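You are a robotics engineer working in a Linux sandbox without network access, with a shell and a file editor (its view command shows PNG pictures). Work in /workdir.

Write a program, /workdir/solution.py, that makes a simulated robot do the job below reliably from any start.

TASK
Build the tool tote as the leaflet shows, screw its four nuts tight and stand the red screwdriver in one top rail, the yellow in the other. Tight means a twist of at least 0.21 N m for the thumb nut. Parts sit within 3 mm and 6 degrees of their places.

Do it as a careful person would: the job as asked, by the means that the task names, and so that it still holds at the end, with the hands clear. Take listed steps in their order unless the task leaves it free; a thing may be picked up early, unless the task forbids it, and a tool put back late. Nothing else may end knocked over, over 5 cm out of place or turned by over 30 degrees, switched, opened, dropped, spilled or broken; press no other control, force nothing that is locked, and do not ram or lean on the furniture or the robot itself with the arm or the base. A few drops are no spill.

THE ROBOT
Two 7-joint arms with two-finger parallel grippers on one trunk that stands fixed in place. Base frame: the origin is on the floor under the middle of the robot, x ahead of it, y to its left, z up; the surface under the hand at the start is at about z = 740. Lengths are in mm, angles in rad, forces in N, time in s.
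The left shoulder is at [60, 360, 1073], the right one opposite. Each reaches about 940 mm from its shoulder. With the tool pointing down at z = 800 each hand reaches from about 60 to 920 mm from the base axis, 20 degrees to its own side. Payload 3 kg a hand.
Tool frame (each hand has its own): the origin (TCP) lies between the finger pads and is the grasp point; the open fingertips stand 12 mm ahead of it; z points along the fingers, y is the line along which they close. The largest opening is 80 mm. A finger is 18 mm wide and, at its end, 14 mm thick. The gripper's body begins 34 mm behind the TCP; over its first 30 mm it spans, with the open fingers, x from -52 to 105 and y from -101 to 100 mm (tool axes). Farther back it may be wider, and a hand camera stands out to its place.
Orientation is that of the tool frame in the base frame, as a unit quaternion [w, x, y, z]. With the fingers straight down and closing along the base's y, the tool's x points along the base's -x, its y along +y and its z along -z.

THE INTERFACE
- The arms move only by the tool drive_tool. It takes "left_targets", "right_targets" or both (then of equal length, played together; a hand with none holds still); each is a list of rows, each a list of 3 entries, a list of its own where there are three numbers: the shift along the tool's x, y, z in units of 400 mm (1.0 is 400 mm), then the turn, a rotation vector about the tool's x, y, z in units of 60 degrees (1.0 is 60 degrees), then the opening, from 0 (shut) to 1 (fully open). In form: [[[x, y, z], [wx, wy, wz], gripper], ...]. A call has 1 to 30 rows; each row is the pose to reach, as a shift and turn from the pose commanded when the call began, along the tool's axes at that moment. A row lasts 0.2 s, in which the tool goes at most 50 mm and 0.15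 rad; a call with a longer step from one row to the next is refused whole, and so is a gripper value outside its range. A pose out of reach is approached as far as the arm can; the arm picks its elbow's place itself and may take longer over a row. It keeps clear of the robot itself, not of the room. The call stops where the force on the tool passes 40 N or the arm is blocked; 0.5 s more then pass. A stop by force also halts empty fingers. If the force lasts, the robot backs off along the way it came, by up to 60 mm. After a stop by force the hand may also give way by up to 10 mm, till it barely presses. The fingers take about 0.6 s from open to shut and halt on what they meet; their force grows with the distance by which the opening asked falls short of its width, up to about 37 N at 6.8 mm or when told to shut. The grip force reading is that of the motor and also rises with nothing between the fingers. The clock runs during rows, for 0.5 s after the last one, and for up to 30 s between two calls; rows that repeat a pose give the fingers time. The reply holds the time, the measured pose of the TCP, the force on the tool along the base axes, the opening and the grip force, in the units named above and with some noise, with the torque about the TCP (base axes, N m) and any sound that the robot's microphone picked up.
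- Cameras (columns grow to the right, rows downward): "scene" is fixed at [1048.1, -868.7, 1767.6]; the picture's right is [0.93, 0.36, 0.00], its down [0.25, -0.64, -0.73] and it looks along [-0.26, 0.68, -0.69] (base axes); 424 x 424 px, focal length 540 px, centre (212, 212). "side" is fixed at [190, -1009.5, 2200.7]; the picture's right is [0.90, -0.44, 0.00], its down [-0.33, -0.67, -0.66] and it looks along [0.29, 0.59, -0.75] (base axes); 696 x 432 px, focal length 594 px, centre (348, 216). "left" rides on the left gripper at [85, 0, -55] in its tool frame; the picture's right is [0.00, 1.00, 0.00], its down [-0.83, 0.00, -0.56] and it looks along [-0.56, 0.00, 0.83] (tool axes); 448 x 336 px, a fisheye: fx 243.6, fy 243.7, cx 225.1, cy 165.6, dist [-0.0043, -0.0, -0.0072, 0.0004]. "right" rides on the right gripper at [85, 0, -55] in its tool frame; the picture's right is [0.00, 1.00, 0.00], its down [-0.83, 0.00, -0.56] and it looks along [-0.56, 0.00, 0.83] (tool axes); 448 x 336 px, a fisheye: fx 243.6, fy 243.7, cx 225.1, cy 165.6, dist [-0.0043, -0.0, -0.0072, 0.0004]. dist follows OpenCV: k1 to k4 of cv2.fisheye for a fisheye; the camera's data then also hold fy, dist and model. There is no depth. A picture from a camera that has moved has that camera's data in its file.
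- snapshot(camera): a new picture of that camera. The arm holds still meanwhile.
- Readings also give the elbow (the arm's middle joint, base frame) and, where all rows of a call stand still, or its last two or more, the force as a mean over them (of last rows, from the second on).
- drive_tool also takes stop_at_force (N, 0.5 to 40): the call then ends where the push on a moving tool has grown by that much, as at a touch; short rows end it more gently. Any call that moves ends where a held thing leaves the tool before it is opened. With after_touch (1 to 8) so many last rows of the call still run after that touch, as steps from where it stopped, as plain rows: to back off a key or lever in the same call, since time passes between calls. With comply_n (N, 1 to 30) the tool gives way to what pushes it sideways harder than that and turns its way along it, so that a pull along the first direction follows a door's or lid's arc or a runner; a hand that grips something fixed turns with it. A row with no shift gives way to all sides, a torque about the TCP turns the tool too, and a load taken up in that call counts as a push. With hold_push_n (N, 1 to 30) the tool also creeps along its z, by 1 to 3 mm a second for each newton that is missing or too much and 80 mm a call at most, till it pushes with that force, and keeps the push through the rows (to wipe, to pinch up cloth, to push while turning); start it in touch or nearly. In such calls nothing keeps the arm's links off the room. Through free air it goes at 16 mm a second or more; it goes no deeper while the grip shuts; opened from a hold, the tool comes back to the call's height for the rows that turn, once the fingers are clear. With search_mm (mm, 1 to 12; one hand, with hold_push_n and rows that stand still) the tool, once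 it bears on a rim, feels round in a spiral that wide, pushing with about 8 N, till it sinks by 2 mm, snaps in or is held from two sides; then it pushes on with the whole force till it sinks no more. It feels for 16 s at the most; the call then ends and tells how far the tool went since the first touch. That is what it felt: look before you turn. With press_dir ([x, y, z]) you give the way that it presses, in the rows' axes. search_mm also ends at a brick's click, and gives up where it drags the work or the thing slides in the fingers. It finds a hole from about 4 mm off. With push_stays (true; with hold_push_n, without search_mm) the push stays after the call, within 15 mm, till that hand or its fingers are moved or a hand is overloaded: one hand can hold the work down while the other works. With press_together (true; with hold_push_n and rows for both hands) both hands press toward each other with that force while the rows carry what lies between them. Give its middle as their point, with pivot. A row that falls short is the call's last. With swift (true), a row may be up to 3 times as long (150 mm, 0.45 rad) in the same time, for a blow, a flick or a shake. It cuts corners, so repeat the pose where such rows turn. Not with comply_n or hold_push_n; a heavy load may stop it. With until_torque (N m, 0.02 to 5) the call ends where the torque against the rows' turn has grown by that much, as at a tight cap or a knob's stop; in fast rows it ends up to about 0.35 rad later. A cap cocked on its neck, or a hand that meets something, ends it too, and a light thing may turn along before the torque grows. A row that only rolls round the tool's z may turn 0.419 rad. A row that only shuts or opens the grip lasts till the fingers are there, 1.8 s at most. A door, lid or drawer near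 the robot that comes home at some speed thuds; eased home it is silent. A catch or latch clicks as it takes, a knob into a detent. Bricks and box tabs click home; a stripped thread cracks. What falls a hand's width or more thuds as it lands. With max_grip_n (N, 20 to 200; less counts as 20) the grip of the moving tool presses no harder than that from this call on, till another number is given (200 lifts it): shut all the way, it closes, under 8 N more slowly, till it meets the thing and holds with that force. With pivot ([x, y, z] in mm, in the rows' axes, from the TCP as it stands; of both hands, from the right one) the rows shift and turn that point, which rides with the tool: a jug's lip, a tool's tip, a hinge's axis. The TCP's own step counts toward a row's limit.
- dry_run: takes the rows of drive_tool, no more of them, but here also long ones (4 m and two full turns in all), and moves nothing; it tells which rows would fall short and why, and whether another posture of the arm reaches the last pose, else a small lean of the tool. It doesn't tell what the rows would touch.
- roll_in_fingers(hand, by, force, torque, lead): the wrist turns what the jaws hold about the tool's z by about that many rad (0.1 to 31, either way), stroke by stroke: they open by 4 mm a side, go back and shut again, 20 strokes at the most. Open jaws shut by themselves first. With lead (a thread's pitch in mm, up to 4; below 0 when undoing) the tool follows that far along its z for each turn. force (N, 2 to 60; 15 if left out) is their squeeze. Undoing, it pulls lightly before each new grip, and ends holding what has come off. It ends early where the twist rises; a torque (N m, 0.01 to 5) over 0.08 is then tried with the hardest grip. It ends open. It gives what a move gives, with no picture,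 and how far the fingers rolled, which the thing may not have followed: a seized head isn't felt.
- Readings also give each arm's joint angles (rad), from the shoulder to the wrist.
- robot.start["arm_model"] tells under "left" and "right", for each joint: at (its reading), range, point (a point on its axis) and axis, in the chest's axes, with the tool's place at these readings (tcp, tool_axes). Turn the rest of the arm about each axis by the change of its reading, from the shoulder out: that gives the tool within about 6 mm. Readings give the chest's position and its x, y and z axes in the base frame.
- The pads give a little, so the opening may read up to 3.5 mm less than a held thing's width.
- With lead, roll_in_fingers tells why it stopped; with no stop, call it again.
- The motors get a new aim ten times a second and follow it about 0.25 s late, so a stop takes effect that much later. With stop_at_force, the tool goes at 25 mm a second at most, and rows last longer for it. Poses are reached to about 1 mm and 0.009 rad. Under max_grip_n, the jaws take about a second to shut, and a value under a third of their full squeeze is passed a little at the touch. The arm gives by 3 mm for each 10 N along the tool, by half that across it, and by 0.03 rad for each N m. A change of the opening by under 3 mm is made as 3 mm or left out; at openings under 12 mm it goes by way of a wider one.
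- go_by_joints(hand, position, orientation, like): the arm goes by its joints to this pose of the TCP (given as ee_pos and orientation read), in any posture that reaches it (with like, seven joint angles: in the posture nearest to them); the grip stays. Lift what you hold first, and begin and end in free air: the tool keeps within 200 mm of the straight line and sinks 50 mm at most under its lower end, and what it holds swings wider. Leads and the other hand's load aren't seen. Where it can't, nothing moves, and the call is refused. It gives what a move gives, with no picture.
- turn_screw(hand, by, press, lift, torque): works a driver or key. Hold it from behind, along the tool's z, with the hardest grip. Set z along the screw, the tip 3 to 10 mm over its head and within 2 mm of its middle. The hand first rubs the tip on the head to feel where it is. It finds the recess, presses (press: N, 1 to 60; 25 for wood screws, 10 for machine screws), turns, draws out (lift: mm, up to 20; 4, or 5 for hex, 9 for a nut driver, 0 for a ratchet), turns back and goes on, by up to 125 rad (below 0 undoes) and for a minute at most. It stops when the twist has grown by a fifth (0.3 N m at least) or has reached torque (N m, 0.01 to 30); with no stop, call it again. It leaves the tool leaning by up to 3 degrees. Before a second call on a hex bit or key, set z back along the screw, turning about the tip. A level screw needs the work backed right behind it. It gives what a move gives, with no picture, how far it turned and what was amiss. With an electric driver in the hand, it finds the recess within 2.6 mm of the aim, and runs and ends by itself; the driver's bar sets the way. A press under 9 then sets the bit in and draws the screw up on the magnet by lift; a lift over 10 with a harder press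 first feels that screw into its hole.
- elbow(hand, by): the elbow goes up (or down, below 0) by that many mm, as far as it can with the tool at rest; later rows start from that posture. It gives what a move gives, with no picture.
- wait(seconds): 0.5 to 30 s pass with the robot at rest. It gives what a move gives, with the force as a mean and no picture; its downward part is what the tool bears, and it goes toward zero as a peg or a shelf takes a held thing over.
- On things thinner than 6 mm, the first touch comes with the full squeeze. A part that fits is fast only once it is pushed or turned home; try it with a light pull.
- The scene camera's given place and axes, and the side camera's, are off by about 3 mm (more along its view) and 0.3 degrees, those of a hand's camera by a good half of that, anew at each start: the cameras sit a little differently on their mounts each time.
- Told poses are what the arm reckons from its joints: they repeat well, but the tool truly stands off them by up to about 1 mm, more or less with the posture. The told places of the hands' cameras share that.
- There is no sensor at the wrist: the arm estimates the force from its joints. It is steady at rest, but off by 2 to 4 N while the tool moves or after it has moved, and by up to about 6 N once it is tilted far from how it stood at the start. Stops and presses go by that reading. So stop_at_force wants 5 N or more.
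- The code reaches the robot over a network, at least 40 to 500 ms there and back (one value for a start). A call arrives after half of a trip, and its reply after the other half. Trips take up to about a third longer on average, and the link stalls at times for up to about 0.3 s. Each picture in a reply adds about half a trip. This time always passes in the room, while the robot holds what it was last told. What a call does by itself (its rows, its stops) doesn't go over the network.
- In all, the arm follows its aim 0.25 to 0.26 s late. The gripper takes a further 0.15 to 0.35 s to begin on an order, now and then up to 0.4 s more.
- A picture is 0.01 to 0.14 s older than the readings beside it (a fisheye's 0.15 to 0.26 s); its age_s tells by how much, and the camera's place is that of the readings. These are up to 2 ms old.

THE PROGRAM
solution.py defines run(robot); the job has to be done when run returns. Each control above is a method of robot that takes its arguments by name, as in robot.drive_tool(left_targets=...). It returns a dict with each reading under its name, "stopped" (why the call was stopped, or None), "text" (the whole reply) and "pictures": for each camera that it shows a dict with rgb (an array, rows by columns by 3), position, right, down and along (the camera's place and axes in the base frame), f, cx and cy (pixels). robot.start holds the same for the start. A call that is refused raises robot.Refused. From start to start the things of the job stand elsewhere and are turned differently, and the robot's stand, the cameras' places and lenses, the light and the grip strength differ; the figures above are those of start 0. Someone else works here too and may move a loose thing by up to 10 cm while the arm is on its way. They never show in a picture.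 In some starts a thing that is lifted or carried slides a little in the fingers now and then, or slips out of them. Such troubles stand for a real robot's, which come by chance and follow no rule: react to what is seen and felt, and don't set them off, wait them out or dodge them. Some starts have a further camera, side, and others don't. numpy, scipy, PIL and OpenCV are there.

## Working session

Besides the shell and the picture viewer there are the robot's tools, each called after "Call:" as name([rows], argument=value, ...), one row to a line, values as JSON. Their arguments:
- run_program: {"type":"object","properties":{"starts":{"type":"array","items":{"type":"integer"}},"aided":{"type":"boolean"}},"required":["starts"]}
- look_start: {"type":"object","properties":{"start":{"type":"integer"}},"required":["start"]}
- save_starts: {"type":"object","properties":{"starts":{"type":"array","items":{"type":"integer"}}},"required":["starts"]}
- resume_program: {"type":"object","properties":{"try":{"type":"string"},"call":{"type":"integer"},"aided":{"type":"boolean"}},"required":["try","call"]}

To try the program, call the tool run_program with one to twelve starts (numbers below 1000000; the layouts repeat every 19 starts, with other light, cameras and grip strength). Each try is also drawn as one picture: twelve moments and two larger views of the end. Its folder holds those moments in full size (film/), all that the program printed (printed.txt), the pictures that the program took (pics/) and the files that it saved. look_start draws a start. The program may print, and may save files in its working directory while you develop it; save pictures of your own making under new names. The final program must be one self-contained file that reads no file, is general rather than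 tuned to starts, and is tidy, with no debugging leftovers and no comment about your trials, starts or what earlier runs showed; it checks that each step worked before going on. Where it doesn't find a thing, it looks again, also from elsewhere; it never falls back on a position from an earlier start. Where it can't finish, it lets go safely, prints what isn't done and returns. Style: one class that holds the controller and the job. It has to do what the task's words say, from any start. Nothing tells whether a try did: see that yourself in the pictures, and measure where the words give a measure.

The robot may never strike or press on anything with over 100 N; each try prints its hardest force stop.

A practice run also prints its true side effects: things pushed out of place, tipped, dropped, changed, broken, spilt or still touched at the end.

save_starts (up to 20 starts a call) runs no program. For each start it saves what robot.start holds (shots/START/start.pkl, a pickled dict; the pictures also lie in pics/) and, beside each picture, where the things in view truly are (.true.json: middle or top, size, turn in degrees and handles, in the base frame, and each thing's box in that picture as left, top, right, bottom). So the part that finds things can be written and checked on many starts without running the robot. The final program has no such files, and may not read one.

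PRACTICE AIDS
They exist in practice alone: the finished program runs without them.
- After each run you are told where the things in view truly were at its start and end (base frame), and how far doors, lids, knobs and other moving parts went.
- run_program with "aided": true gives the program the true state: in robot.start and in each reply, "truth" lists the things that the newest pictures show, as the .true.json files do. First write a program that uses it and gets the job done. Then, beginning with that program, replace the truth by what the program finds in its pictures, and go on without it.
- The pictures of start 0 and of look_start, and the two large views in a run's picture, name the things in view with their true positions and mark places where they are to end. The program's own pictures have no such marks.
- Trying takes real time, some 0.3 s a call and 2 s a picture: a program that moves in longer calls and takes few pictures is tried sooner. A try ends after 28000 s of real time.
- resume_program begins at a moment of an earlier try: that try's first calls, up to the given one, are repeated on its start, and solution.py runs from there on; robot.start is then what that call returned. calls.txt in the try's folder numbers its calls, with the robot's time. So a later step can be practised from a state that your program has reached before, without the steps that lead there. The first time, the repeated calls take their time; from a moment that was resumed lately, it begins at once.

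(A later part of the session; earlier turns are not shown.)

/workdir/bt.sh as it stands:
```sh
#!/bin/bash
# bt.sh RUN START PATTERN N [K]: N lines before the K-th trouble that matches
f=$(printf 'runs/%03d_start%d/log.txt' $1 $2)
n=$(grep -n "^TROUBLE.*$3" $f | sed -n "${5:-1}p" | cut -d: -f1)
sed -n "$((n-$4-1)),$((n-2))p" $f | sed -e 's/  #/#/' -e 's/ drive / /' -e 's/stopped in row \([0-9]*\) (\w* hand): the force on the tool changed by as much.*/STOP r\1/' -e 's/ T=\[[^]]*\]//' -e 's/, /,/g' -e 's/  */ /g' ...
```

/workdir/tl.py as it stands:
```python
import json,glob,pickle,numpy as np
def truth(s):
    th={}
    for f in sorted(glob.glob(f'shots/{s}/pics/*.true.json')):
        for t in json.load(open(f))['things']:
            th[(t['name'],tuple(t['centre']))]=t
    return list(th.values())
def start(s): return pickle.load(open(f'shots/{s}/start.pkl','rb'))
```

```bash
cd /workdir; ./bt.sh 22 59 "handle" 14 1; echo; ./bt.sh 22 59 "handle" 8 2; cat src/55_look.py
```

```text
#361 pic 110 right
tote right [ 0.1 2.31 -0.59 0.14 0.05 -0.17] 0.72 [0.25 0.13 0.15 0.09 0.07 0.05]
seated divider [-0.13 0.66 0.82 0.36 0.29 -0.11] 0.63
== ck14 call 361 t=643.5 built 10 cpu 38
#362 t=648.8 r [18] p=[431.5,-480.6,1049.2] F=[3.4,1.1,0.0] w=79.8 g=0.1 
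#363 t=654.3 l [20] p=[830.1,437.1,995.4] F=[-0.4,-0.7,0.0] w=60.8 g=0.1 
#364 t=655.4 l [2] p=[829.8,437.5,995.8] F=[-0.3,-1.2,0.5] w=60.8 g=0.0 
#365 pic 111 left
rack [-3.56 9.65 -0.01 0.13 -0. 0.47] 0.58 [0.47 0.17 0.3 0.08 0.1 0.08]
sight handle [-3.55 10.2 -0.01 0.42 -0. 0.44] 0.61 [0.31 0.2 0.3 0.1 0.1 0.07]
#366 t=658.2 l [5] p=[839.0,443.0,931.1] F=[1.0,-1.3,-0.1] w=60.8 g=0.1 
#367 pic 112 left
rack [ 1.56 1.65 0.02 0.02 0.01 -0.47] 0.31 [0.49 0.29 0.3 0.09 0.1 0.18]
sight handle [ 1.65 1.78 0.02 -0.31 0.02 -0.54] 0.31 [0.32 0.31 0.29 0.12 0.1 0.13]

#405 t=732.9 l [16] p=[829.3,439.0,995.4] F=[0.8,-0.7,0.0] w=60.8 g=0.1 
#406 pic 129 left
rack [-2.92 9.24 -0.01 0.11 -0. 0.27] 0.59 [0.47 0.18 0.3 0.08 0.1 0.08]
sight handle [-2.95 9.92 -0.06 0.17 0. 0.28] 0.65 [0.3 0.21 0.3 0.1 0.1 0.07]
#407 t=735.0 l [5] p=[838.8,443.3,930.7] F=[1.0,0.9,-0.4] w=60.8 g=0.1 
#408 pic 130 left
rack [ 0.13 1.59 0.02 -0. -0. -0.37] 0.31 [0.69 0.29 0.3 0.09 0.1 0.18]
sight handle [ 0.16 1.68 0.02 -0.39 -0. -0.44] 0.29 [0.34 0.32 0.29 0.13 0.1 0.14]
    # ------------------------------------------------------------ looking

    def look(self, hand):
        picture = self.robot.snapshot(camera=hand)["pictures"][hand]
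        view = make_view(picture, self.width(hand), self.mount[hand])
        view.by = hand
        change = self.tcp(hand)[:3, 3] - view.tool[:3, 3]
        self.bias[hand] = self.bias[hand] + change
        self.aim[hand] = pose(*-change) @ self.aim[hand]
        return view

    def look_from(self, hand, T):
        self.travel(hand, self.pulled_in(hand, T, 8), rest=2)
        return self.look(hand)

    def sweep(self, hand, shift=0.0):
        """Pictures of the hand's half of the table: along its near edge, and back along the far one."""
        self.opening[hand] = 80.0
        ys = SIDE[hand] * (np.array([520, 350, 180, 10]) - shift)
        stations = [(650 + shift, y, 975, -15) for y in ys] + [(830 - shift, y, 955, 10) for y in ys[::-1]]
        return [self.look_from(hand, tool((x, y, z), self.bearing(hand, (x, y, z)) / 2, lean))
                for x, y, z, lean in stations]

    def calibrate(self, hand):
        """Find how the camera sits on the hand from pictures of the floor with only the last joint turned."""
        spot = self.pulled_in(hand, tool((*self.floor[:2, 3], 935)), 30)[:3, 3]
        shots = []
        for turn in (-90, 0, 90, 180):
            view = self.look_from(hand, tool(spot, self.bearing(hand, spot) - SIDE[hand] * turn))
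            T, quality, spread = fit(SHAPES["floor"], self.floor, [view], (4, 4, 3, 0.4, 0.4, 1.5))
            if quality > 0.55 and spread[:3].max() < 0.5:
                shots.append((view.told, inv(view.pose) @ T))
        if len(shots) < 3:
            return False
        points = [(x, y, z) for x, y in RODS for z in (DECK, ROD_TOP)]

        def misses(x):
            floor = carry(self.floor @ pose(x[6], x[7], 0, x[8]), points)
            gaps = [carry(told @ twist(x) @ seen, points) - floor for told, seen in shots]
            return np.r_[np.ravel(gaps), x[:3] / 2, x[3:6] / 0.2]

        x = least_squares(misses, np.zeros(9)).x
        self.mount[hand] = twist(x)
        self.floor = self.floor @ pose(x[6], x[7], 0, x[8])
        return True

    def screens(self, T, *but):
        return [(SHAPES[kind], place) for kind, place in self.things(*but) if apart(place, T) < 260]

    def find(self, views, kind, count=1, area=WORKTOP):
        """The poses of up to so many parts of a kind that stand outside the tote, the surest first."""
        found, shape, info = [], self.tote() if kind == "floor" else SHAPES[kind], KINDS[kind]
        if kind == "floor" and not self.wanted("short"):
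            info = info._replace(level=RIM, colour=None, sure=0.04)
        for score, T in candidates(views, shape, info, area, count + 4):
            if kind != "floor" and (np.abs((inv(self.floor) @ T)[:2, 3]) < (137, 82)).all():
                continue
            near = nearest_views(views, kind, T)
            ways = [T, T @ pose(yaw=180)] if kind in ("rail", "floor") else [T]
            foot = [(SHAPES["rack"], raised(T, -6))] if kind in BOARDS else []
            sigma = (6 if kind in BOARDS else 3, 3, 0, 0, 0, 3 if info.turn else 0)
            T, quality, _ = max((fit(shape, P, near, sigma, foot) for P in ways), key=lambda f: f[1])
            if score * quality > info.sure:
                found.append((score * quality, T))
        log("find", kind, [round(f[0], 2) for f in found])
        return [T for _, T in sorted(found, key=lambda f: -f[0])[:count]]

    def wanted(self, kind):
        """The seats of a kind that are still empty."""
        return [seat for seat in KINDS[kind].seats
                if not any(p.kind == kind and apart(p.seat, seat) < 10 for p in self.built)]

    def due(self):
        """The kind of part that the leaflet asks for next."""
        return next((kind for kind in KINDS if self.wanted(kind)), None)

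    def missing(self, kind):
        """How many more parts of a kind are needed than are known to lie about."""
        return len(self.wanted(kind)) - sum(p.kind == kind for p in self.loose)

    def note_stand(self, kind, T):
        self.stands = [p for p in self.stands if p.kind != kind] + [SimpleNamespace(kind=kind, pose=T)]

    def find_boards(self, views):
        """The rack and the boards that are still wanted, traced from the tall handle board."""
        known = [p.pose for p in self.stands if p.kind == "rack"]
        ways = [T @ pose(yaw=a) @ inv(IN_RACK[-1][1]) for T in self.find(views, "handle") for a in (0, 180)]
        ways = known + [T for T in ways if all(apart(P, T) < 120 for P in known)]
        if not ways:
            return
        load = merged([(SHAPES[kind], place) for kind, place in IN_RACK if self.wanted(kind)])
        rack, quality, _ = max((fit(load, T, nearest_views(views, "rack", T, 4), (3, 2, 0, 0, 0, 1.5), [(SHAPES["rack"], T)])
                                for T in ways), key=lambda f: f[1])
        rack = known[0] if known and quality < 0.4 else rack
        self.note_stand("rack", rack)
        for kind in BOARDS:
            fits = []
            for place in [place for k, place in IN_RACK if k == kind and self.missing(kind)]:
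                others = [(SHAPES[k], rack @ P) for k, P in IN_RACK if P is not place and self.wanted(k)]
                others.append((SHAPES["rack"], rack))
                starts = [rack @ place @ pose(x) for x in ((0, -60, 60) if kind == "long" else (0,))]
                T, quality, _ = max((fit(SHAPES[kind], T, nearest_views(views, kind, T, 4), (20, 1, 0, 1, 0, 0.5), others)
                                     for T in starts), key=lambda f: f[1])
                log("board", kind, round(quality, 2), round(colour_share(nearest_views(views, kind, T, 4), kind, T, others), 2))
                if quality > KINDS[kind].seen and colour_share(nearest_views(views, kind, T, 4), kind, T, others) > 0.12:
                    fits.append((quality, SimpleNamespace(kind=kind, pose=T)))
            self.loose += [part for _, part in sorted(fits, key=lambda f: -f[0])[:self.missing(kind)]]

    def find_in_seat(self, views, kind, seat, hands=()):
        """Take note of a part that is in this seat, or part of the way in. Tells whether there is one."""
        info, best = KINDS[kind], (None, 0.0)
        for height in np.arange(0, info.entry + 4, 8):
            start = raised(self.floor @ seat, height)
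            T, quality, _ = fit(SHAPES[kind], start, views, (1, 1, 3, 1.5, 1.5, 1.5 * bool(info.turn)),
                                self.screens(start) + list(hands))
            best = (T, quality) if quality > best[1] + 0.08 else best
            if best[1] > info.seen + 0.15:
                break
        log("seated", kind, best[0] is not None and untwist(inv(self.floor @ seat) @ best[0]), round(best[1], 2))
        if best[1] < info.seen:
            return False
        heights = carry(inv(self.floor @ seat) @ best[0], ends(kind))[:, 2]
        if kind == "nut" and heights.mean() < THREAD + 1:
            self.built.append(SimpleNamespace(kind=kind, seat=raised(seat, max(heights.mean(), 0)), fast=False))
        elif heights.mean() < 3 and heights.max() < 5:
            self.built.append(SimpleNamespace(kind=kind, seat=seat, fast=True))
        else:
            self.loose.append(SimpleNamespace(kind=kind, pose=best[0]))
        return True

    def fit_fallen(self, views, kind, T, spread):
        """Fit a part that may lie anyhow. A pose that is mostly hidden, or inside another thing, rates 0."""
        screens, near = self.screens(T), nearest_views(views, kind, T, 4)
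        T, quality, _ = fit(SHAPES[kind], T, near, np.array([1, 1, 1, 2, 2, 1.5]) * spread, screens, middle_of(kind, T))
        points = carry(T, SKINS[kind])
        core = points + 3.5 * unit(points.mean(0) - points)
        inside = sum((distance(shape, carry(inv(P), core)) == 0).mean() for shape, P in screens)
        shown = [len(seen_edges(v, SHAPES[kind], inv(v.pose) @ T, screens_for(v, screens))) for v in near]
        sound = inside < 0.08 and points[:, 2].min() > TABLE - 8 and sum(shown) > 0.4 * len(SHAPES[kind].edges)
        return T, quality * sound

    def fallen_poses(self, views, kind, area):
        """The likeliest (pose, quality) pairs for a part that lies flat or askew on the table or on something."""
        starts, fits = [], []
        for (rest, shape), foot in itertools.product(rests(kind), (0, 9, 19) + ((RIM,) if len(self.built) > 6 else ())):
            top = skin(shape, 7)[:, 2].max()
            info = KINDS[kind]._replace(foot=foot, level=top, turn=180 if shape.boxes.size else 0)
            starts += [(score, foot, T, rest) for score, T in candidates(views, shape, info, area, 5)]
        for _, foot, T, rest in sorted(starts, key=lambda s: -s[0])[:24]:
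            ends = (0, 180) if len(alike(kind, T)) == 1 or kind == "rail" else (0,)
            slopes = [(0, 0)] + ([(0, 13), (0, -13), (16, 0), (-16, 0)] if foot else [])
            for end, slope in itertools.product(ends, slopes):
                fits.append(self.fit_fallen(views, kind, T @ twist([0, 0, 0, *slope, 0]) @ pose(yaw=end) @ rest, 3.5))
        fits = [self.fit_fallen(views, kind, T, 2) for T, _ in sorted(fits, key=lambda f: -f[1])[:8]]
        return sorted(fits, key=lambda f: -f[1])

    def find_fallen(self, views, kind, area):
        """Look for a part that has fallen, and make sure of it from close by."""
        tried = []
        for T, quality in self.fallen_poses(views, kind, area):
            spot = middle_of(kind, T)
            if quality < 0.6 * KINDS[kind].seen or len(tried) == 3 or any(apart(spot, P) < 25 for P in tried):
                continue
            tried.append(spot)
            T, quality = self.look_closely(views, kind, T)
            if quality > KINDS[kind].seen:
                self.loose.append(SimpleNamespace(kind=kind, pose=alike(kind, T)[0]))
                return

    def look_closely(self, views, kind, T):
        """Fit a part, either way up, with two more pictures from close by."""
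        spot = middle_of(kind, T)
        hand = min(HANDS, key=lambda h: apart(spot, pose(*self.shoulder[h])))
        close = [self.look_from(hand, self.viewpoint(hand, spot[:3, 3], turn)) for turn in (-50, 50)]
        ways = [T] + ([flipped(kind, T)] if len(alike(kind, T)) == 1 else [])
        fits = [self.fit_fallen(close + views, kind, P, spread) for P in ways for spread in (1, 3)]
        log("close", kind, [(untwist(T), round(q, 2)) for T, q in fits])
        T, quality = max(fits, key=lambda f: f[1])
        return grounded(kind, T), quality

    def viewpoint(self, hand, spot, turn):
        """A tool pose from which the camera sees a spot from as near as is safe."""
        cloud, yaw = self.cloud(), self.bearing(hand, spot) + turn
        poses = [self.pulled_in(hand, pose(*spot[:2], z, yaw) @ tool((10, 0, 0)), 8) for z in range(860, 1001, 20)]
        return next((T for T in poses if T[2, 3] > spot[2] + 100 and self.room(hand, T, 80, cloud) > 20), poses[-1])

    def recognise(self, views, area):
        """Find all that is not yet in the tote. Tells whether nothing is missing."""
        known, self.loose, self.built = self.loose, [], [p for p in self.built if p.fast]
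        kind = self.due()
        for seat in self.wanted(kind) if kind else ():
            self.find_in_seat(nearest_views(views, kind, self.floor @ seat), kind, seat)
        if self.wanted("handle"):
            self.find_boards(views)
        for kind in SMALL + DRIVERS:
            if self.missing(kind):
                self.loose += [SimpleNamespace(kind=kind, pose=T) for T in self.find(views, kind, self.missing(kind))]
        for nut in [p for p in self.small() if p.kind == "nut" and known and all(apart(p.pose, k.pose) > 6 for k in known)]:
            self.loose = [p for p in self.loose if p is not nut]        # it has moved, and may lie upside down
            T, quality = self.look_closely(views, "nut", nut.pose)
            if quality > KINDS["nut"].seen:
                self.loose.append(SimpleNamespace(kind="nut", pose=T if fallen(T) else nut.pose))
        feet = np.array([p.pose[:2, 3] for p in self.loose if p.kind in DRIVERS])
        if len(feet) == 2 and np.linalg.norm(feet[1] - feet[0]) < 110:
            self.note_stand("block", pose(*feet.mean(0), TABLE, np.degrees(np.arctan2(*(feet[1] - feet[0])[::-1]))))
        if self.block_home is None:
            self.right_edge = min(self.right_edge, self.cloud()[:, 1].min())
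        for kind in filter(self.missing, KINDS):
            self.find_fallen(views, kind, area)
        return not any(map(self.missing, KINDS))

    def tote(self):
        """All that is built, as one shape in the floor's frame."""
        return merged([(SHAPES[p.kind], p.seat) for p in self.built if p.kind != "nut"])

    def find_tote(self, views):
        """Find the tote near its last place, or else anywhere. Tells whether it was found."""
        if self.floor is not None:
            T, quality, _ = fit(self.tote(), self.floor, nearest_views(views, "floor", self.floor), (6, 6, 0, 0, 0, 2))
            log("tote again", untwist(inv(self.floor) @ T), round(quality, 2))
            if quality > 0.5:
                self.floor = T
                return True
        for self.floor in self.find(views, "floor"):
            return True
        return False

    def survey(self, suspect):
        """Look the table over, from other places too while something is missing; for that, near the suspect place first.

        While one hand holds a part, the other one only looks for the tote.
        """
        views, hands = [], [hand for hand in HANDS if not self.held[hand]]
        for shift in (0, 60, -50):
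            views += [view for hand in hands for view in self.sweep(hand, shift)]
            if not self.find_tote(views):
                continue
            if len(hands) == 1:
                return
            for hand in HANDS[::-1]:
                self.calibrated[hand] = self.calibrated[hand] or self.calibrate(hand)
            for view in views:
                view.pose = view.told @ self.mount[view.by]
            area = WORKTOP if shift or suspect is None else [(c - 220, c + 220) for c in suspect[:2, 3]]
            if self.recognise(views, area) and all(self.calibrated.values()):
                return
        raise Trouble("not all parts can be found")

    def sight(self, hand, part, spread):
        """Refine a loose part's pose from a new picture; a board's together with its neighbours in the rack."""
        view, info = self.look(hand), KINDS[part.kind]
        start, least = stance(part.pose), info.seen
        screens = self.screens(start, part) + [self.hand_at(OTHER[hand])]
        if fallen(start):
            T, quality, left = fit(SHAPES[part.kind], start, [view], (spread, spread, 0.7, 1, 1, spread / 2), screens,
                                   middle_of(part.kind, start))
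            least -= 0.08
        else:
            if part.kind in BOARDS:
                start, spread, least = self.sight_rack(view, part, spread), 0.4, least - 0.08
            lean = 1.0 if part.kind in BOARDS + DRIVERS else 0.1
            sigma = (spread, spread, 0.3, lean, lean if part.kind in DRIVERS else 0.1, spread / 2 if info.turn else 0)
            T, quality, left = fit(SHAPES[part.kind], start, [view], sigma, screens)
        log("sight", part.kind, untwist(inv(part.pose) @ T), round(quality, 2), left)
        if quality < least:
            raise Trouble(f"a {info.name} is not where it was")
        part.pose = T

    def sight_rack(self, view, board, spread):
        """Where a picture shows a board, taken as one with the others that stand near it."""
        start = upright(board.pose)
        rest = [p for p in self.loose if p.kind in BOARDS and p is not board and apart(p.pose, start) < 330
                and p.pose[2, 3] < TABLE + 9 > start[2, 3] and not fallen(p.pose)]
        placed = [(SHAPES[board.kind], start)] + [(SHAPES[p.kind], p.pose) for p in rest]
        T, quality, left = fit_all(placed, [view], (spread, spread, 0.3, 0.1, 0.1, spread / 4),
                                   self.screens(start, board, *rest))
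        log("rack", untwist(inv(start) @ T), round(quality, 2), left)
        for p in rest + [p for p in self.stands if p.kind == "rack" and start[2, 3] < TABLE + 9]:
            p.pose = pose(*(T @ inv(start) @ p.pose)[:2, 3], p.pose[2, 3], yaw_of(T @ inv(start) @ p.pose))
        return T

    def hand_at(self, hand):
        return solid(PALM + fingers(self.width(hand))), self.tcp(hand)

    def tote_in(self, view, spread, others=()):
        """Where a picture shows the tote."""
        held = [(SHAPES[p.kind], self.tcp(h) @ p.grasp) for h, p in self.held.items() if p]
        screens, fits = [*held, *others, self.hand_at(OTHER[view.by])], []
        for size in (spread, 3 * spread + 2):
            fits.append(fit(self.tote(), self.floor, [view], (size, size, 1, 0.2, 0.2, size / 3), screens))
            log("tote", view.by, untwist(inv(self.floor) @ fits[-1][0]), round(fits[-1][1], 2), fits[-1][2])
            if fits[-1][1] > 0.5:
                break
        T, quality, _ = fits[-1] if fits[-1][1] > fits[0][1] + 0.1 else fits[0]
        if quality < KINDS["floor"].seen:
            raise Trouble("the tote is not where it was")
        return T

    def lookout(self, hand):
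        """A pose from which the hand sees, from the side, what the other hand holds."""
        holder, part = self.aim[OTHER[hand]], self.held[OTHER[hand]]
        target = carry(holder @ part.grasp, (0, 0, 20))
        ahead = LENS + 340 * np.array([-np.sin(np.radians(52)), 0, np.cos(np.radians(52))])
        cloud = self.cloud()
        spots = [tool(target, yaw, lean) @ pose(*-ahead) for yaw in range(-150, 151, 15) for lean in (25, 15)]
        spots = [T for T in spots if SIDE[hand] * (T[1, 3] - holder[1, 3]) > 80 and self.reaches(hand, T, 15)
                 and self.room(hand, T, 80, cloud) > 20]
        return min(spots, default=None, key=lambda T: abs(T[:2, 1] @ holder[:2, 1]) + apart(T, self.home(hand)) / 1000
                   - T[2, 2] * 2)

    def side_views(self, hand, spread, others=()):
        """The other hand's picture, if it stands by to look, placed so that it agrees on where the tote is."""
        if apart(self.aim[OTHER[hand]], self.home(OTHER[hand])) < 8:
            return []
        view = self.look(OTHER[hand])
        view.pose = self.floor @ inv(self.tote_in(view, spread, others)) @ view.pose
        return [view]

    def sight_held(self, views, spread):
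        """Refine how the held part sits in the fingers. Tells whether it was seen there.

        It can only slide between the pads; the other hand's picture, which judges depth badly, has a say in that alone.
        """
        own, part = views[0], self.held[views[0].by]
        tote = [(self.tote(), self.floor)]
        terms = [(v, SHAPES[part.kind],
                  lambda x, A=inv(v.pose) @ own.tool, say=1 if v is own else BETWEEN_PADS: A @ twist(x * say) @ part.grasp,
                  screens_for(v, tote if v is own else tote + [(own.hand, own.tool)])) for v in views]
        best = None
        for size in (spread, 7):
            found = align(terms, (size, 0.4, size, min(size, 3) if part.kind in DRIVERS else 0.4, size, 0.4))
            log("held", part.kind, found[0], round(found[1], 2), found[2])
            shown = sum(len(seen_edges(v, shape, place(found[0]), screens)) for v, shape, place, screens in terms)
            if best is None or (found[1] > best[1] + 0.1 and shown > 0.7 * best[2]):
                best = found[0], found[1], shown
            if best[1] > 0.6:
                break
        if best[1] > 0.3:
            part.grasp = twist(best[0]) @ part.grasp
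        return best[1] > 0.3
```

```bash
cd /workdir; cat off.py | head -70; python off.py 22 59 2 2 111 112
```

```text
import glob,pickle,json,sys,time
exec(''.join(open(f).read() for f in sorted(glob.glob('/workdir/src/*.py'))))
from tl import truth,start
def svrun(s): return f'runs/{"004" if s<10 else "005"}_start{s}'
CAM_IN_TOOL=np.eye(4); CAM_IN_TOOL[:3,:3]=np.array([[0,1,0],[-.8275,0,-.5614],[-.5614,0,.8275]]).T; CAM_IN_TOOL[:3,3]=(85,0,-55)
def oldview(run,n,mount=np.eye(4)):
    p,l=pickle.load(open(f'{run}/{n}.pkl','rb'))
    v=make_view(p,79.9,mount); v.tool=v.told@inv(CAM_IN_TOOL); return v
def R(n,s): return f'/workdir/runs/{n:03d}_start{s}'
def pv(run,k,mount=np.eye(4)):
    p,cam,l,tr=pickle.load(open(f'{run}/p{k:03d}.pkl','rb'))
    v=make_view(p,l[cam+'_gripper_width'],mount); v.truth=tr; v.cam=cam; v.last=l; v.raw=p['rgb']
    w,*xyz=l[cam+'_orientation']; v.tool=pose(*l[cam+'_ee_pos']); v.tool[:3,:3]=Rotation.from_quat([*xyz,w]).as_matrix()
    return v
def tpose(t,dyaw=0): return pose(t['centre'][0],t['centre'][1],t['foot_top_z'][0],t['yaw']+dyaw)
def draw(v,items=(),sc=3,others=(),gamma=.8):
    im=cv2.resize((255*(getattr(v,'raw',v.rgb)[:,:,::-1].clip(0,255)/255)**gamma).astype(np.uint8),None,fx=sc,fy=sc,interpolation=cv2.INTER_CUBIC)
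    for i,(shape,T) in enumerate(items):
        A=inv(v.pose)@T
        e=seen_edges(v,shape,A,screens_for(v,list(others)+[it for j,it in enumerate(items) if j!=i]))
        for a,b in pixels(v,carry(A,e)):
            a,b=a+.3*(b-a),a+.7*(b-a)
            cv2.line(im,tuple(np.rint(((a+.5)*sc-.5)*16).astype(int)),tuple(np.rint(((b+.5)*sc-.5)*16).astype(int)),(255,0,255),1,cv2.LINE_AA,4)
    return im
def mont(ims,ncol,name='v/a.png'):
    ims=list(ims)
    while len(ims)%ncol: ims.append(ims[0]*0)
    cv2.imwrite('/workdir/'+name,np.vstack([np.hstack(ims[i:i+ncol]) for i in range(0,len(ims),ncol)]))
np.set_printoptions(precision=2,suppress=True,linewidth=170)
class Fake:
    def __init__(s,st): s.start=st
def builder(s=0): return ToteBuilder(Fake(start(s%19)))
if __name__=='__main__':
    n,s,sc,nc=int(sys.argv[1]),int(sys.argv[2]),float(sys.argv[3]),int(sys.argv[4])
    mont([draw(pv(R(n,s),int(k)),sc=sc) for k in sys.argv[5:]],nc)

COL={'floor':(90,160,210),'post':(60,60,60),'short':(0,150,0),'long':(0,150,0),'divider':(0,110,190),'handle':(200,0,0),'rail':(0,120,255),'nut':(0,0,0),'red':(0,0,255),'yellow':(0,200,230),'rack':(200,200,200),'block':(170,170,170)}
def plot(items,title='',sc=.42,extra=()):
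    im=np.full((int(560*sc),int(1240*sc),3),255,np.uint8)
    P=lambda p: np.c_[(660-p[:,1])*sc,(1030-p[:,0])*sc].round().astype(np.int32)
    for y in (360,-360): cv2.circle(im,tuple(P(np.array([[60,y]]))[0].tolist()),int(800*sc),(225,225,225),1)
    cv2.line(im,*[tuple(q) for q in P(np.array([[515,700],[515,-700]])).tolist()],(180,180,180))
    for k,T in sorted(items,key=lambda i:i[0] not in('rack','block','floor')):
        cv2.fillConvexPoly(im,cv2.convexHull(P(carry(T,SKINS[k]))),COL[k])
    for k,T in extra: cv2.polylines(im,[cv2.convexHull(P(carry(T,SKINS[k])))],True,(255,0,255))
    cv2.putText(im,title,(4,14),0,.5,(0,0,0)); im[-1]=0; im[:,-1]=0
    return im
def load(s):
    b=builder(s); b.floor,b.loose,b.stands=pickle.load(open(f'/workdir/x/w{s}.pkl','rb')); return b
def fk(st,hand,q):
    m=st['arm_model'][hand]; chest=np.eye(4); chest[:3,:3]=np.array(st['chest axes']).T; chest[:3,3]=st['chest position']
    T=chest.copy(); out=[]
    for p,a,at,qq in zip(m['point'],m['axis'],m['at'],q):
        p=np.array(p,float); a=np.array(a,float); out.append((carry(T,p),T[:3,:3]@a))
        T=T@pose(*p)@twist([0,0,0,*np.degrees(a*(qq-at))])@pose(*-p)
    return out,carry(T,m['tcp'])
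def ck(n,s,k):
    b=builder(s); b.__dict__.update(pickle.load(open(f'{R(n,s)}/ck{k:02d}.pkl','rb'))[1]); return b
def log(*a): pass
```

View /workdir/v/a.png

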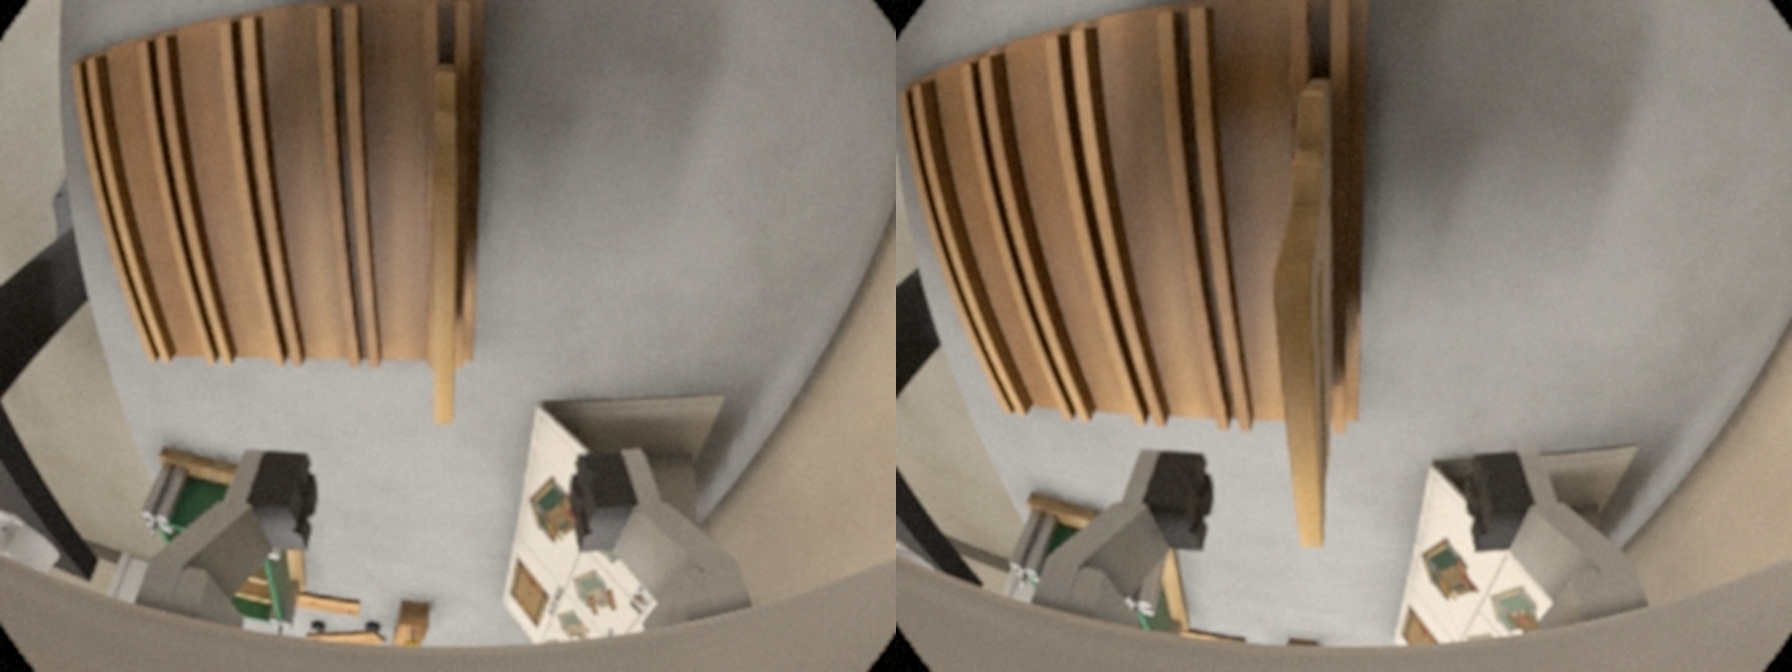

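```bash
cd /workdir; cat src/30_vision.py; grep -n "rack" src/20_parts.py; sed -n 1,110p src/65_handle.py
```

```text
# ---------------------------------------------------------------- pictures and edge fits

def make_view(picture, opening, mount):
    """A hand camera's picture with its pose; mount corrects the pose that came with it."""
    told = np.eye(4)
    told[:3, :3] = np.array([picture["right"], picture["down"], picture["along"]], float).T
    told[:3, 3] = picture["position"]
    view = SimpleNamespace(rgb=cv2.GaussianBlur(np.asarray(picture["rgb"], np.float32), (0, 0), 0.6),
                           told=told, pose=told @ mount, tool=told @ inv(CAMERA), hand=solid(PALM + fingers(opening)),
                           focal=np.array([picture["f"], picture["fy"]]), dist=np.array(picture["dist"], float),
                           centre=np.array([picture["cx"], picture["cy"]]))
    view.white = table_colour(view)
    return view


def pixels(view, q):
    """Where points given in the camera's frame lie in its fisheye picture."""
    r = np.hypot(q[..., 0], q[..., 1]) + 1e-9
    t = np.arctan2(r, q[..., 2])
    k, t2 = view.dist, t * t
    bent = t * (1 + t2 * (k[0] + t2 * (k[1] + t2 * (k[2] + t2 * k[3]))))
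    return view.centre + view.focal * q[..., :2] * (bent / r)[..., None]


def in_picture(view, uv, margin=4):
    h, w = view.rgb.shape[:2]
    return ((uv > margin) & (uv < (w - 1 - margin, h - 1 - margin))).all(-1) & \
        (np.linalg.norm(uv - view.centre, axis=-1) < 252 - margin)


def colours(view, uv):
    uv = uv.astype(np.float32)
    flat = uv.reshape(len(uv), -1, 2)
    return cv2.remap(view.rgb, flat, None, cv2.INTER_CUBIC, borderMode=cv2.BORDER_REPLICATE).reshape(*uv.shape[:-1], 3)


def seen_edges(view, shape, T, screens):
    """The edge pieces that the view shows of a shape at T; all poses are in the camera's frame."""
    eye = inv(T)[:3, 3]
    edges = [shape.edges]
    for x, y, z0, z1, r0, r1 in shape.rounds:
        to_eye = eye[:2] - (x, y)
        cosine = (r0 + (r1 - r0) * (eye[2] - z0) / (z1 - z0)) / np.hypot(*to_eye)
        for side in (1, -1) if abs(cosine) < 1 else ():
            a = np.arctan2(to_eye[1], to_eye[0]) + side * np.arccos(cosine)
            ends = [(x + r * np.cos(a), y + r * np.sin(a), z) for z, r in ((z0, r0), (z1, r1))]
            edges.append(np.array(line(*ends, 4)))
    edges = np.concatenate(edges)
    uv = pixels(view, carry(T, edges))
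    edges = edges[in_picture(view, uv).all(1) & (np.linalg.norm(uv[:, 1] - uv[:, 0], axis=1) > 1)]
    for other, place, grow in [(shape, T, -0.15)] + screens:
        local = inv(place) @ T
        inner = edges[:, :1] + (edges[:, 1:] - edges[:, :1]) * np.array([[0.1], [0.9]])
        hidden = screened(other, inv(place)[:3, 3], carry(local, inner).reshape(-1, 3), grow)
        edges = edges[~hidden.reshape(-1, 2).any(1)]
    return edges


def edge_profiles(terms, x, sigma, span):
    """Edge strength across each edge piece, every half pixel, and how the piece moves with x."""
    offsets = np.arange(-2 * span - 1, 2 * span + 2) / 2
    strength, slopes = [], []
    for view, shape, place, screens in terms:
        T = place(x)
        edges = seen_edges(view, shape, T, screens)
        if not len(edges):
            continue
        middle = edges.mean(1)
        run = pixels(view, carry(T, edges[:, :1] + (edges[:, 1:] - edges[:, :1]) * np.linspace(.15, .85, 5)[:, None]))
        across = unit(run[:, -1] - run[:, 0])[:, ::-1] * (1, -1)
        profile = colours(view, run[:, :, None] + offsets[:, None] * across[:, None, None]).mean(1)
        step = np.linalg.norm(profile[:, 2:] - profile[:, :-2], axis=2)
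        strength.append(step / np.sqrt(profile.mean((1, 2)).clip(0) + 20)[:, None])
        slope = np.zeros((len(edges), len(x)))
        for i in np.flatnonzero(sigma):
            moved = pixels(view, carry(place(x + 0.01 * np.eye(len(x))[i]), middle))
            slope[:, i] = 100 * ((moved - run[:, 2]) * across).sum(1)
        slopes.append(slope)
    if not strength:
        return np.zeros((0, len(offsets) - 2)), np.zeros((0, len(x)))
    return np.concatenate(strength), np.concatenate(slopes)


def best_shift(strength, slopes, sigma):
    """The change of the parameters that puts most edge pieces on edges of the picture."""
    rng = np.random.default_rng(0)
    worth = (strength ** 2 / (strength ** 2 + 1)).astype(np.float32)
    last = worth.shape[1] - 1
    rows = np.arange(len(worth))[:, None]
    speed = np.sqrt((slopes ** 2).mean(0)) + 1e-6
    trials = rng.normal(size=(2000, len(sigma))) * sigma
    for blur in (2.0, 1.0, 0.5, 0.3):
        soft = cv2.GaussianBlur(worth, (0, 0), 2 * blur, sigmaY=1e-3)
        at = np.clip(np.rint(2 * slopes @ trials.T + last / 2), 0, last).astype(int)
        score = soft[rows, at].mean(0) - 0.002 * ((trials / (sigma + 1e-9)) ** 2).sum(1)
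        best = trials[np.argsort(-score)[:40]]
        spread = np.minimum(0.5 * sigma, 0.8 * blur / speed)
        trials = np.r_[best, np.repeat(best, 25, 0) + rng.normal(size=(1000, len(sigma))) * spread]
    return best[0]


def align(terms, sigma):
    """Fit parameters of prior spread sigma so that model edges lie on picture edges.

    A term is (view, shape, place, screens), where place(x) is the shape's pose in the camera's frame.
    Gives the parameters, the share of edge pieces that were found, and the spread that is left.
    """
    sigma = np.array(sigma, float)
    x = np.zeros(len(sigma))
    prior = np.diag(1 / (sigma ** 2 + 1e-10))
    strength, slopes = edge_profiles(terms, x, sigma, 1)
    if len(strength) < 6:
        return x, 0.0, sigma
    span = int(np.clip(2.5 * np.percentile(np.linalg.norm(slopes * sigma, axis=1), 90), 3, 40))
    for size, share in ((span, 1.0), (4, min(1.0, 1.5 / span))):
        strength, slopes = edge_profiles(terms, x, sigma, size)
        if len(strength):
            x = x + best_shift(strength, slopes, sigma * share)
    for width in (1.2, 0.8, 0.6):
        strength, slopes = edge_profiles(terms, x, sigma, 3)
        if len(strength) < 6:
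            return x, 0.0, sigma
        left, mid, right = strength[:, :-2], strength[:, 1:-1], strength[:, 2:]
        offset = np.arange(-5, 6) / 2 + 0.25 * (left - right) / np.minimum(left + right - 2 * mid, -1e-6)
        peak = np.where((mid >= left) & (mid > right), mid, 0)
        pick = np.arange(len(peak)), np.argmax(peak * np.exp(-np.minimum((offset / (2 * width)) ** 2, 50)), 1)
        offset, peak = np.where(peak[pick] > 0, offset[pick], 9), peak[pick]
        change = np.zeros(len(x))
        for _ in range(6):
            miss = offset - slopes @ change
            weight = peak ** 2 / (peak ** 2 + 1) / (1 + (miss / width) ** 2) ** 2 / 0.5 ** 2
            normal = slopes.T @ (slopes * weight[:, None]) + prior
            change = np.linalg.solve(normal, slopes.T @ (weight * offset) - prior @ x)
        x = x + change
    found = (np.abs(miss) < 0.8) * peak ** 2 / (peak ** 2 + 0.25)
    return x, float(found.mean()), np.sqrt(np.diag(np.linalg.inv(normal)))


def screens_for(view, others):
    """The view's own hand and the other (shape, pose) pairs as things that hide, in the camera's frame."""
    to_camera = inv(view.pose)
    return [(view.hand, to_camera @ view.tool, 2.0)] + [(shape, to_camera @ T, 0.8) for shape, T in others]


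def fit_all(placed, views, sigma, others=(), frame=None):
    """Refine (shape, pose) pairs as one rigid body; sigma is along and about the frame's axes, or the first one's.

    Gives the first one's new pose, the share of edge pieces that were found, and the spread that is left.
    """
    frame = placed[0][1] if frame is None else frame
    terms = [(v, shape, lambda x, A=inv(v.pose) @ frame, B=inv(frame) @ T: A @ twist(x) @ B,
              screens_for(v, [*others, *placed[:i], *placed[i + 1:]]))
             for v in views for i, (shape, T) in enumerate(placed)]
    x, quality, spread = align(terms, sigma)
    return frame @ twist(x) @ inv(frame) @ placed[0][1], quality, spread


def fit(shape, T, views, sigma, others=(), frame=None):
    return fit_all([(shape, T)], views, sigma, others, frame)


63:    "rack": solid([box(-136, 136, -145, 145, 0, 22)]),
66:SKINS = {kind: skin(shape, 15 if kind == "rack" else 7) for kind, shape in SHAPES.items()}
    # ------------------------------------------------------------ handling

    def come_to(self, hand, part, grasp):
        """Come near a part along the tool's axis, looking at it twice."""
        self.opening[hand] = gape(part.kind, grasp)
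        self.travel(hand, self.pulled_in(hand, stance(part.pose) @ grasp @ pose(z=-110), 6), rest=2)
        self.sight(hand, part, 4)
        self.move(hand, self.pulled_in(hand, stance(part.pose) @ grasp @ pose(z=-45), 2), step=25, rest=2)
        self.sight(hand, part, 1.5)

    def take_hold(self, hand, part, grasp):
        name, thick = KINDS[part.kind].name, span(part.kind, grasp)
        self.come_to(hand, part, grasp)
        goal = stance(part.pose) @ grasp
        thin = fingertips(goal, self.opening[hand]) < TABLE + 2.2       # then the table is felt for, to get a hold at all
        self.move(hand, goal @ pose(z=-28), step=25)
        if self.feel(hand, raised(goal, -4 * thin), 8 - 3 * thin):
            if apart3(self.tcp(hand), goal) > 4.5:
                raise Trouble(f"the fingers met something on the way to a {name}")
            self.move(hand, raised(self.aim[hand], self.over(hand, self.aim[hand]) + (1.8 if thin else 2.8)), rest=1)
        if not thick - 4.5 < self.grip(hand, 0) < thick + 2.5:
            raise Trouble(f"the fingers did not close on a {name}")
        miss = untwist(inv(self.tcp(hand)) @ goal)
        part.grasp, part.span = twist(miss * BETWEEN_PADS) @ inv(squared(part.kind, grasp)), thick

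    def pick(self, move):
        hand, part = move.hand, move.part
        self.take_hold(hand, part, move.grasp)
        self.held[hand], part.origin = part, stance(part.pose)
        self.loose = [p for p in self.loose if p is not part]
        self.move(hand, self.pulled_in(hand, raised(self.aim[hand], lift(part.kind)), 1), step=10)

    def let_go(self, hand):
        """Open a little, and draw back along the tool's axis."""
        self.held[hand] = None
        self.grip(hand, min(80.0, self.width(hand) + 12))
        self.move(hand, self.aim[hand] @ pose(z=-45), step=15, rest=2)

    def set_down(self, hand, place):
        part = self.held[hand]
        self.travel(hand, raised(place, 40) @ inv(part.grasp), rest=2)
        if self.sight_held([self.look(hand)], 3):
            self.move(hand, raised(place, 10) @ inv(part.grasp), step=15)
        self.feel(hand, raised(place, -4) @ inv(part.grasp), 6)
        part.pose = place
        self.loose.append(part)
        self.let_go(hand)
        self.sight(hand, part, 2)

    def hand_over(self, giver, plan):
        """Hold a part out, and take it with the other hand."""
        part, taker = self.held[giver], OTHER[giver]
        self.travel(giver, plan.place @ inv(part.grasp), rest=2)
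        self.sight_held([self.look(giver)], 3)
        taken = SimpleNamespace(kind=part.kind, pose=self.tcp(giver) @ part.grasp @ plan.turn, origin=part.origin)
        self.take_hold(taker, taken, plan.grasp)
        self.held[taker] = taken
        self.let_go(giver)
        self.move(giver, self.aim[giver] @ pose(z=-50))
        self.travel(giver, self.home(giver))
        self.sight_held([self.look(taker)], 3)

    def put_aside(self, parts, keep_off, good=None):
        """Take the first of the parts that can be taken to a free spot. Tells whether there was one."""
        for part in parts:
            move = self.plan_aside(part, keep_off, good or (lambda p: self.handy(p, keep_off)))
            if move:
                self.pick(move)
                self.set_down(move.hand, move.place)
                return True
        return False

    def line_up(self, hand, seat, height, spread):
        """Bring the held part to this height over the seat. Gives the tool's pose for the seat itself."""
        part = self.held[hand]
        for _ in range(5):
            own = self.look(hand)
            seen = self.tote_in(own, spread)
            if part.kind != "rail" or np.linalg.norm(carry(seen, seat[:3, 3]) - carry(self.floor, seat[:3, 3])) > 3:
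                self.floor = seen
            if not self.sight_held([own] + self.side_views(hand, 2), spread):
                raise Trouble(f"a {KINDS[part.kind].name} has moved in the fingers")
            goal = upright(self.floor @ seat) @ inv(part.grasp)
            points = carry(part.grasp, ends(part.kind))
            miss = carry(raised(goal, height), points) - carry(self.tcp(hand), points)
            across, down = np.linalg.norm(miss[:, :2], axis=1).max(), -miss[:, 2].mean()
            log("miss", round(across, 2), round(down, 1))
            if across > 2 and down > 2:
                self.move(hand, raised(goal, height + down), step=10, turn=3)
            if across > 0.5 or abs(down) > 2:
                self.settle(hand, raised(goal, height), points)
            if across < 1.5 and abs(down) < 2:
                break
            spread = 1
        return goal

    def bring_over(self, move, seat):
        """Hold a part well above its seat, with the other hand looking on where its own camera can't tell."""
        hand, part = move.hand, move.part
        if not self.held[hand]:
            if part.kind == "rail":                         # in the hand it hides its rods, so they are looked at first
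                self.opening[hand] = 80.0
                self.floor = self.tote_in(self.look_from(hand, raised(self.floor @ seat, 30) @ move.grasp), 3)
            self.pick(move)
        self.travel(hand, raised(self.floor @ seat, KINDS[part.kind].entry + HOVER) @ inv(part.grasp), rest=2)
        spot = self.lookout(OTHER[hand]) if part.kind in BOARDS + DRIVERS else None
        if spot is not None:
            self.opening[OTHER[hand]] = 80.0
            self.travel(OTHER[hand], spot, rest=2)
```

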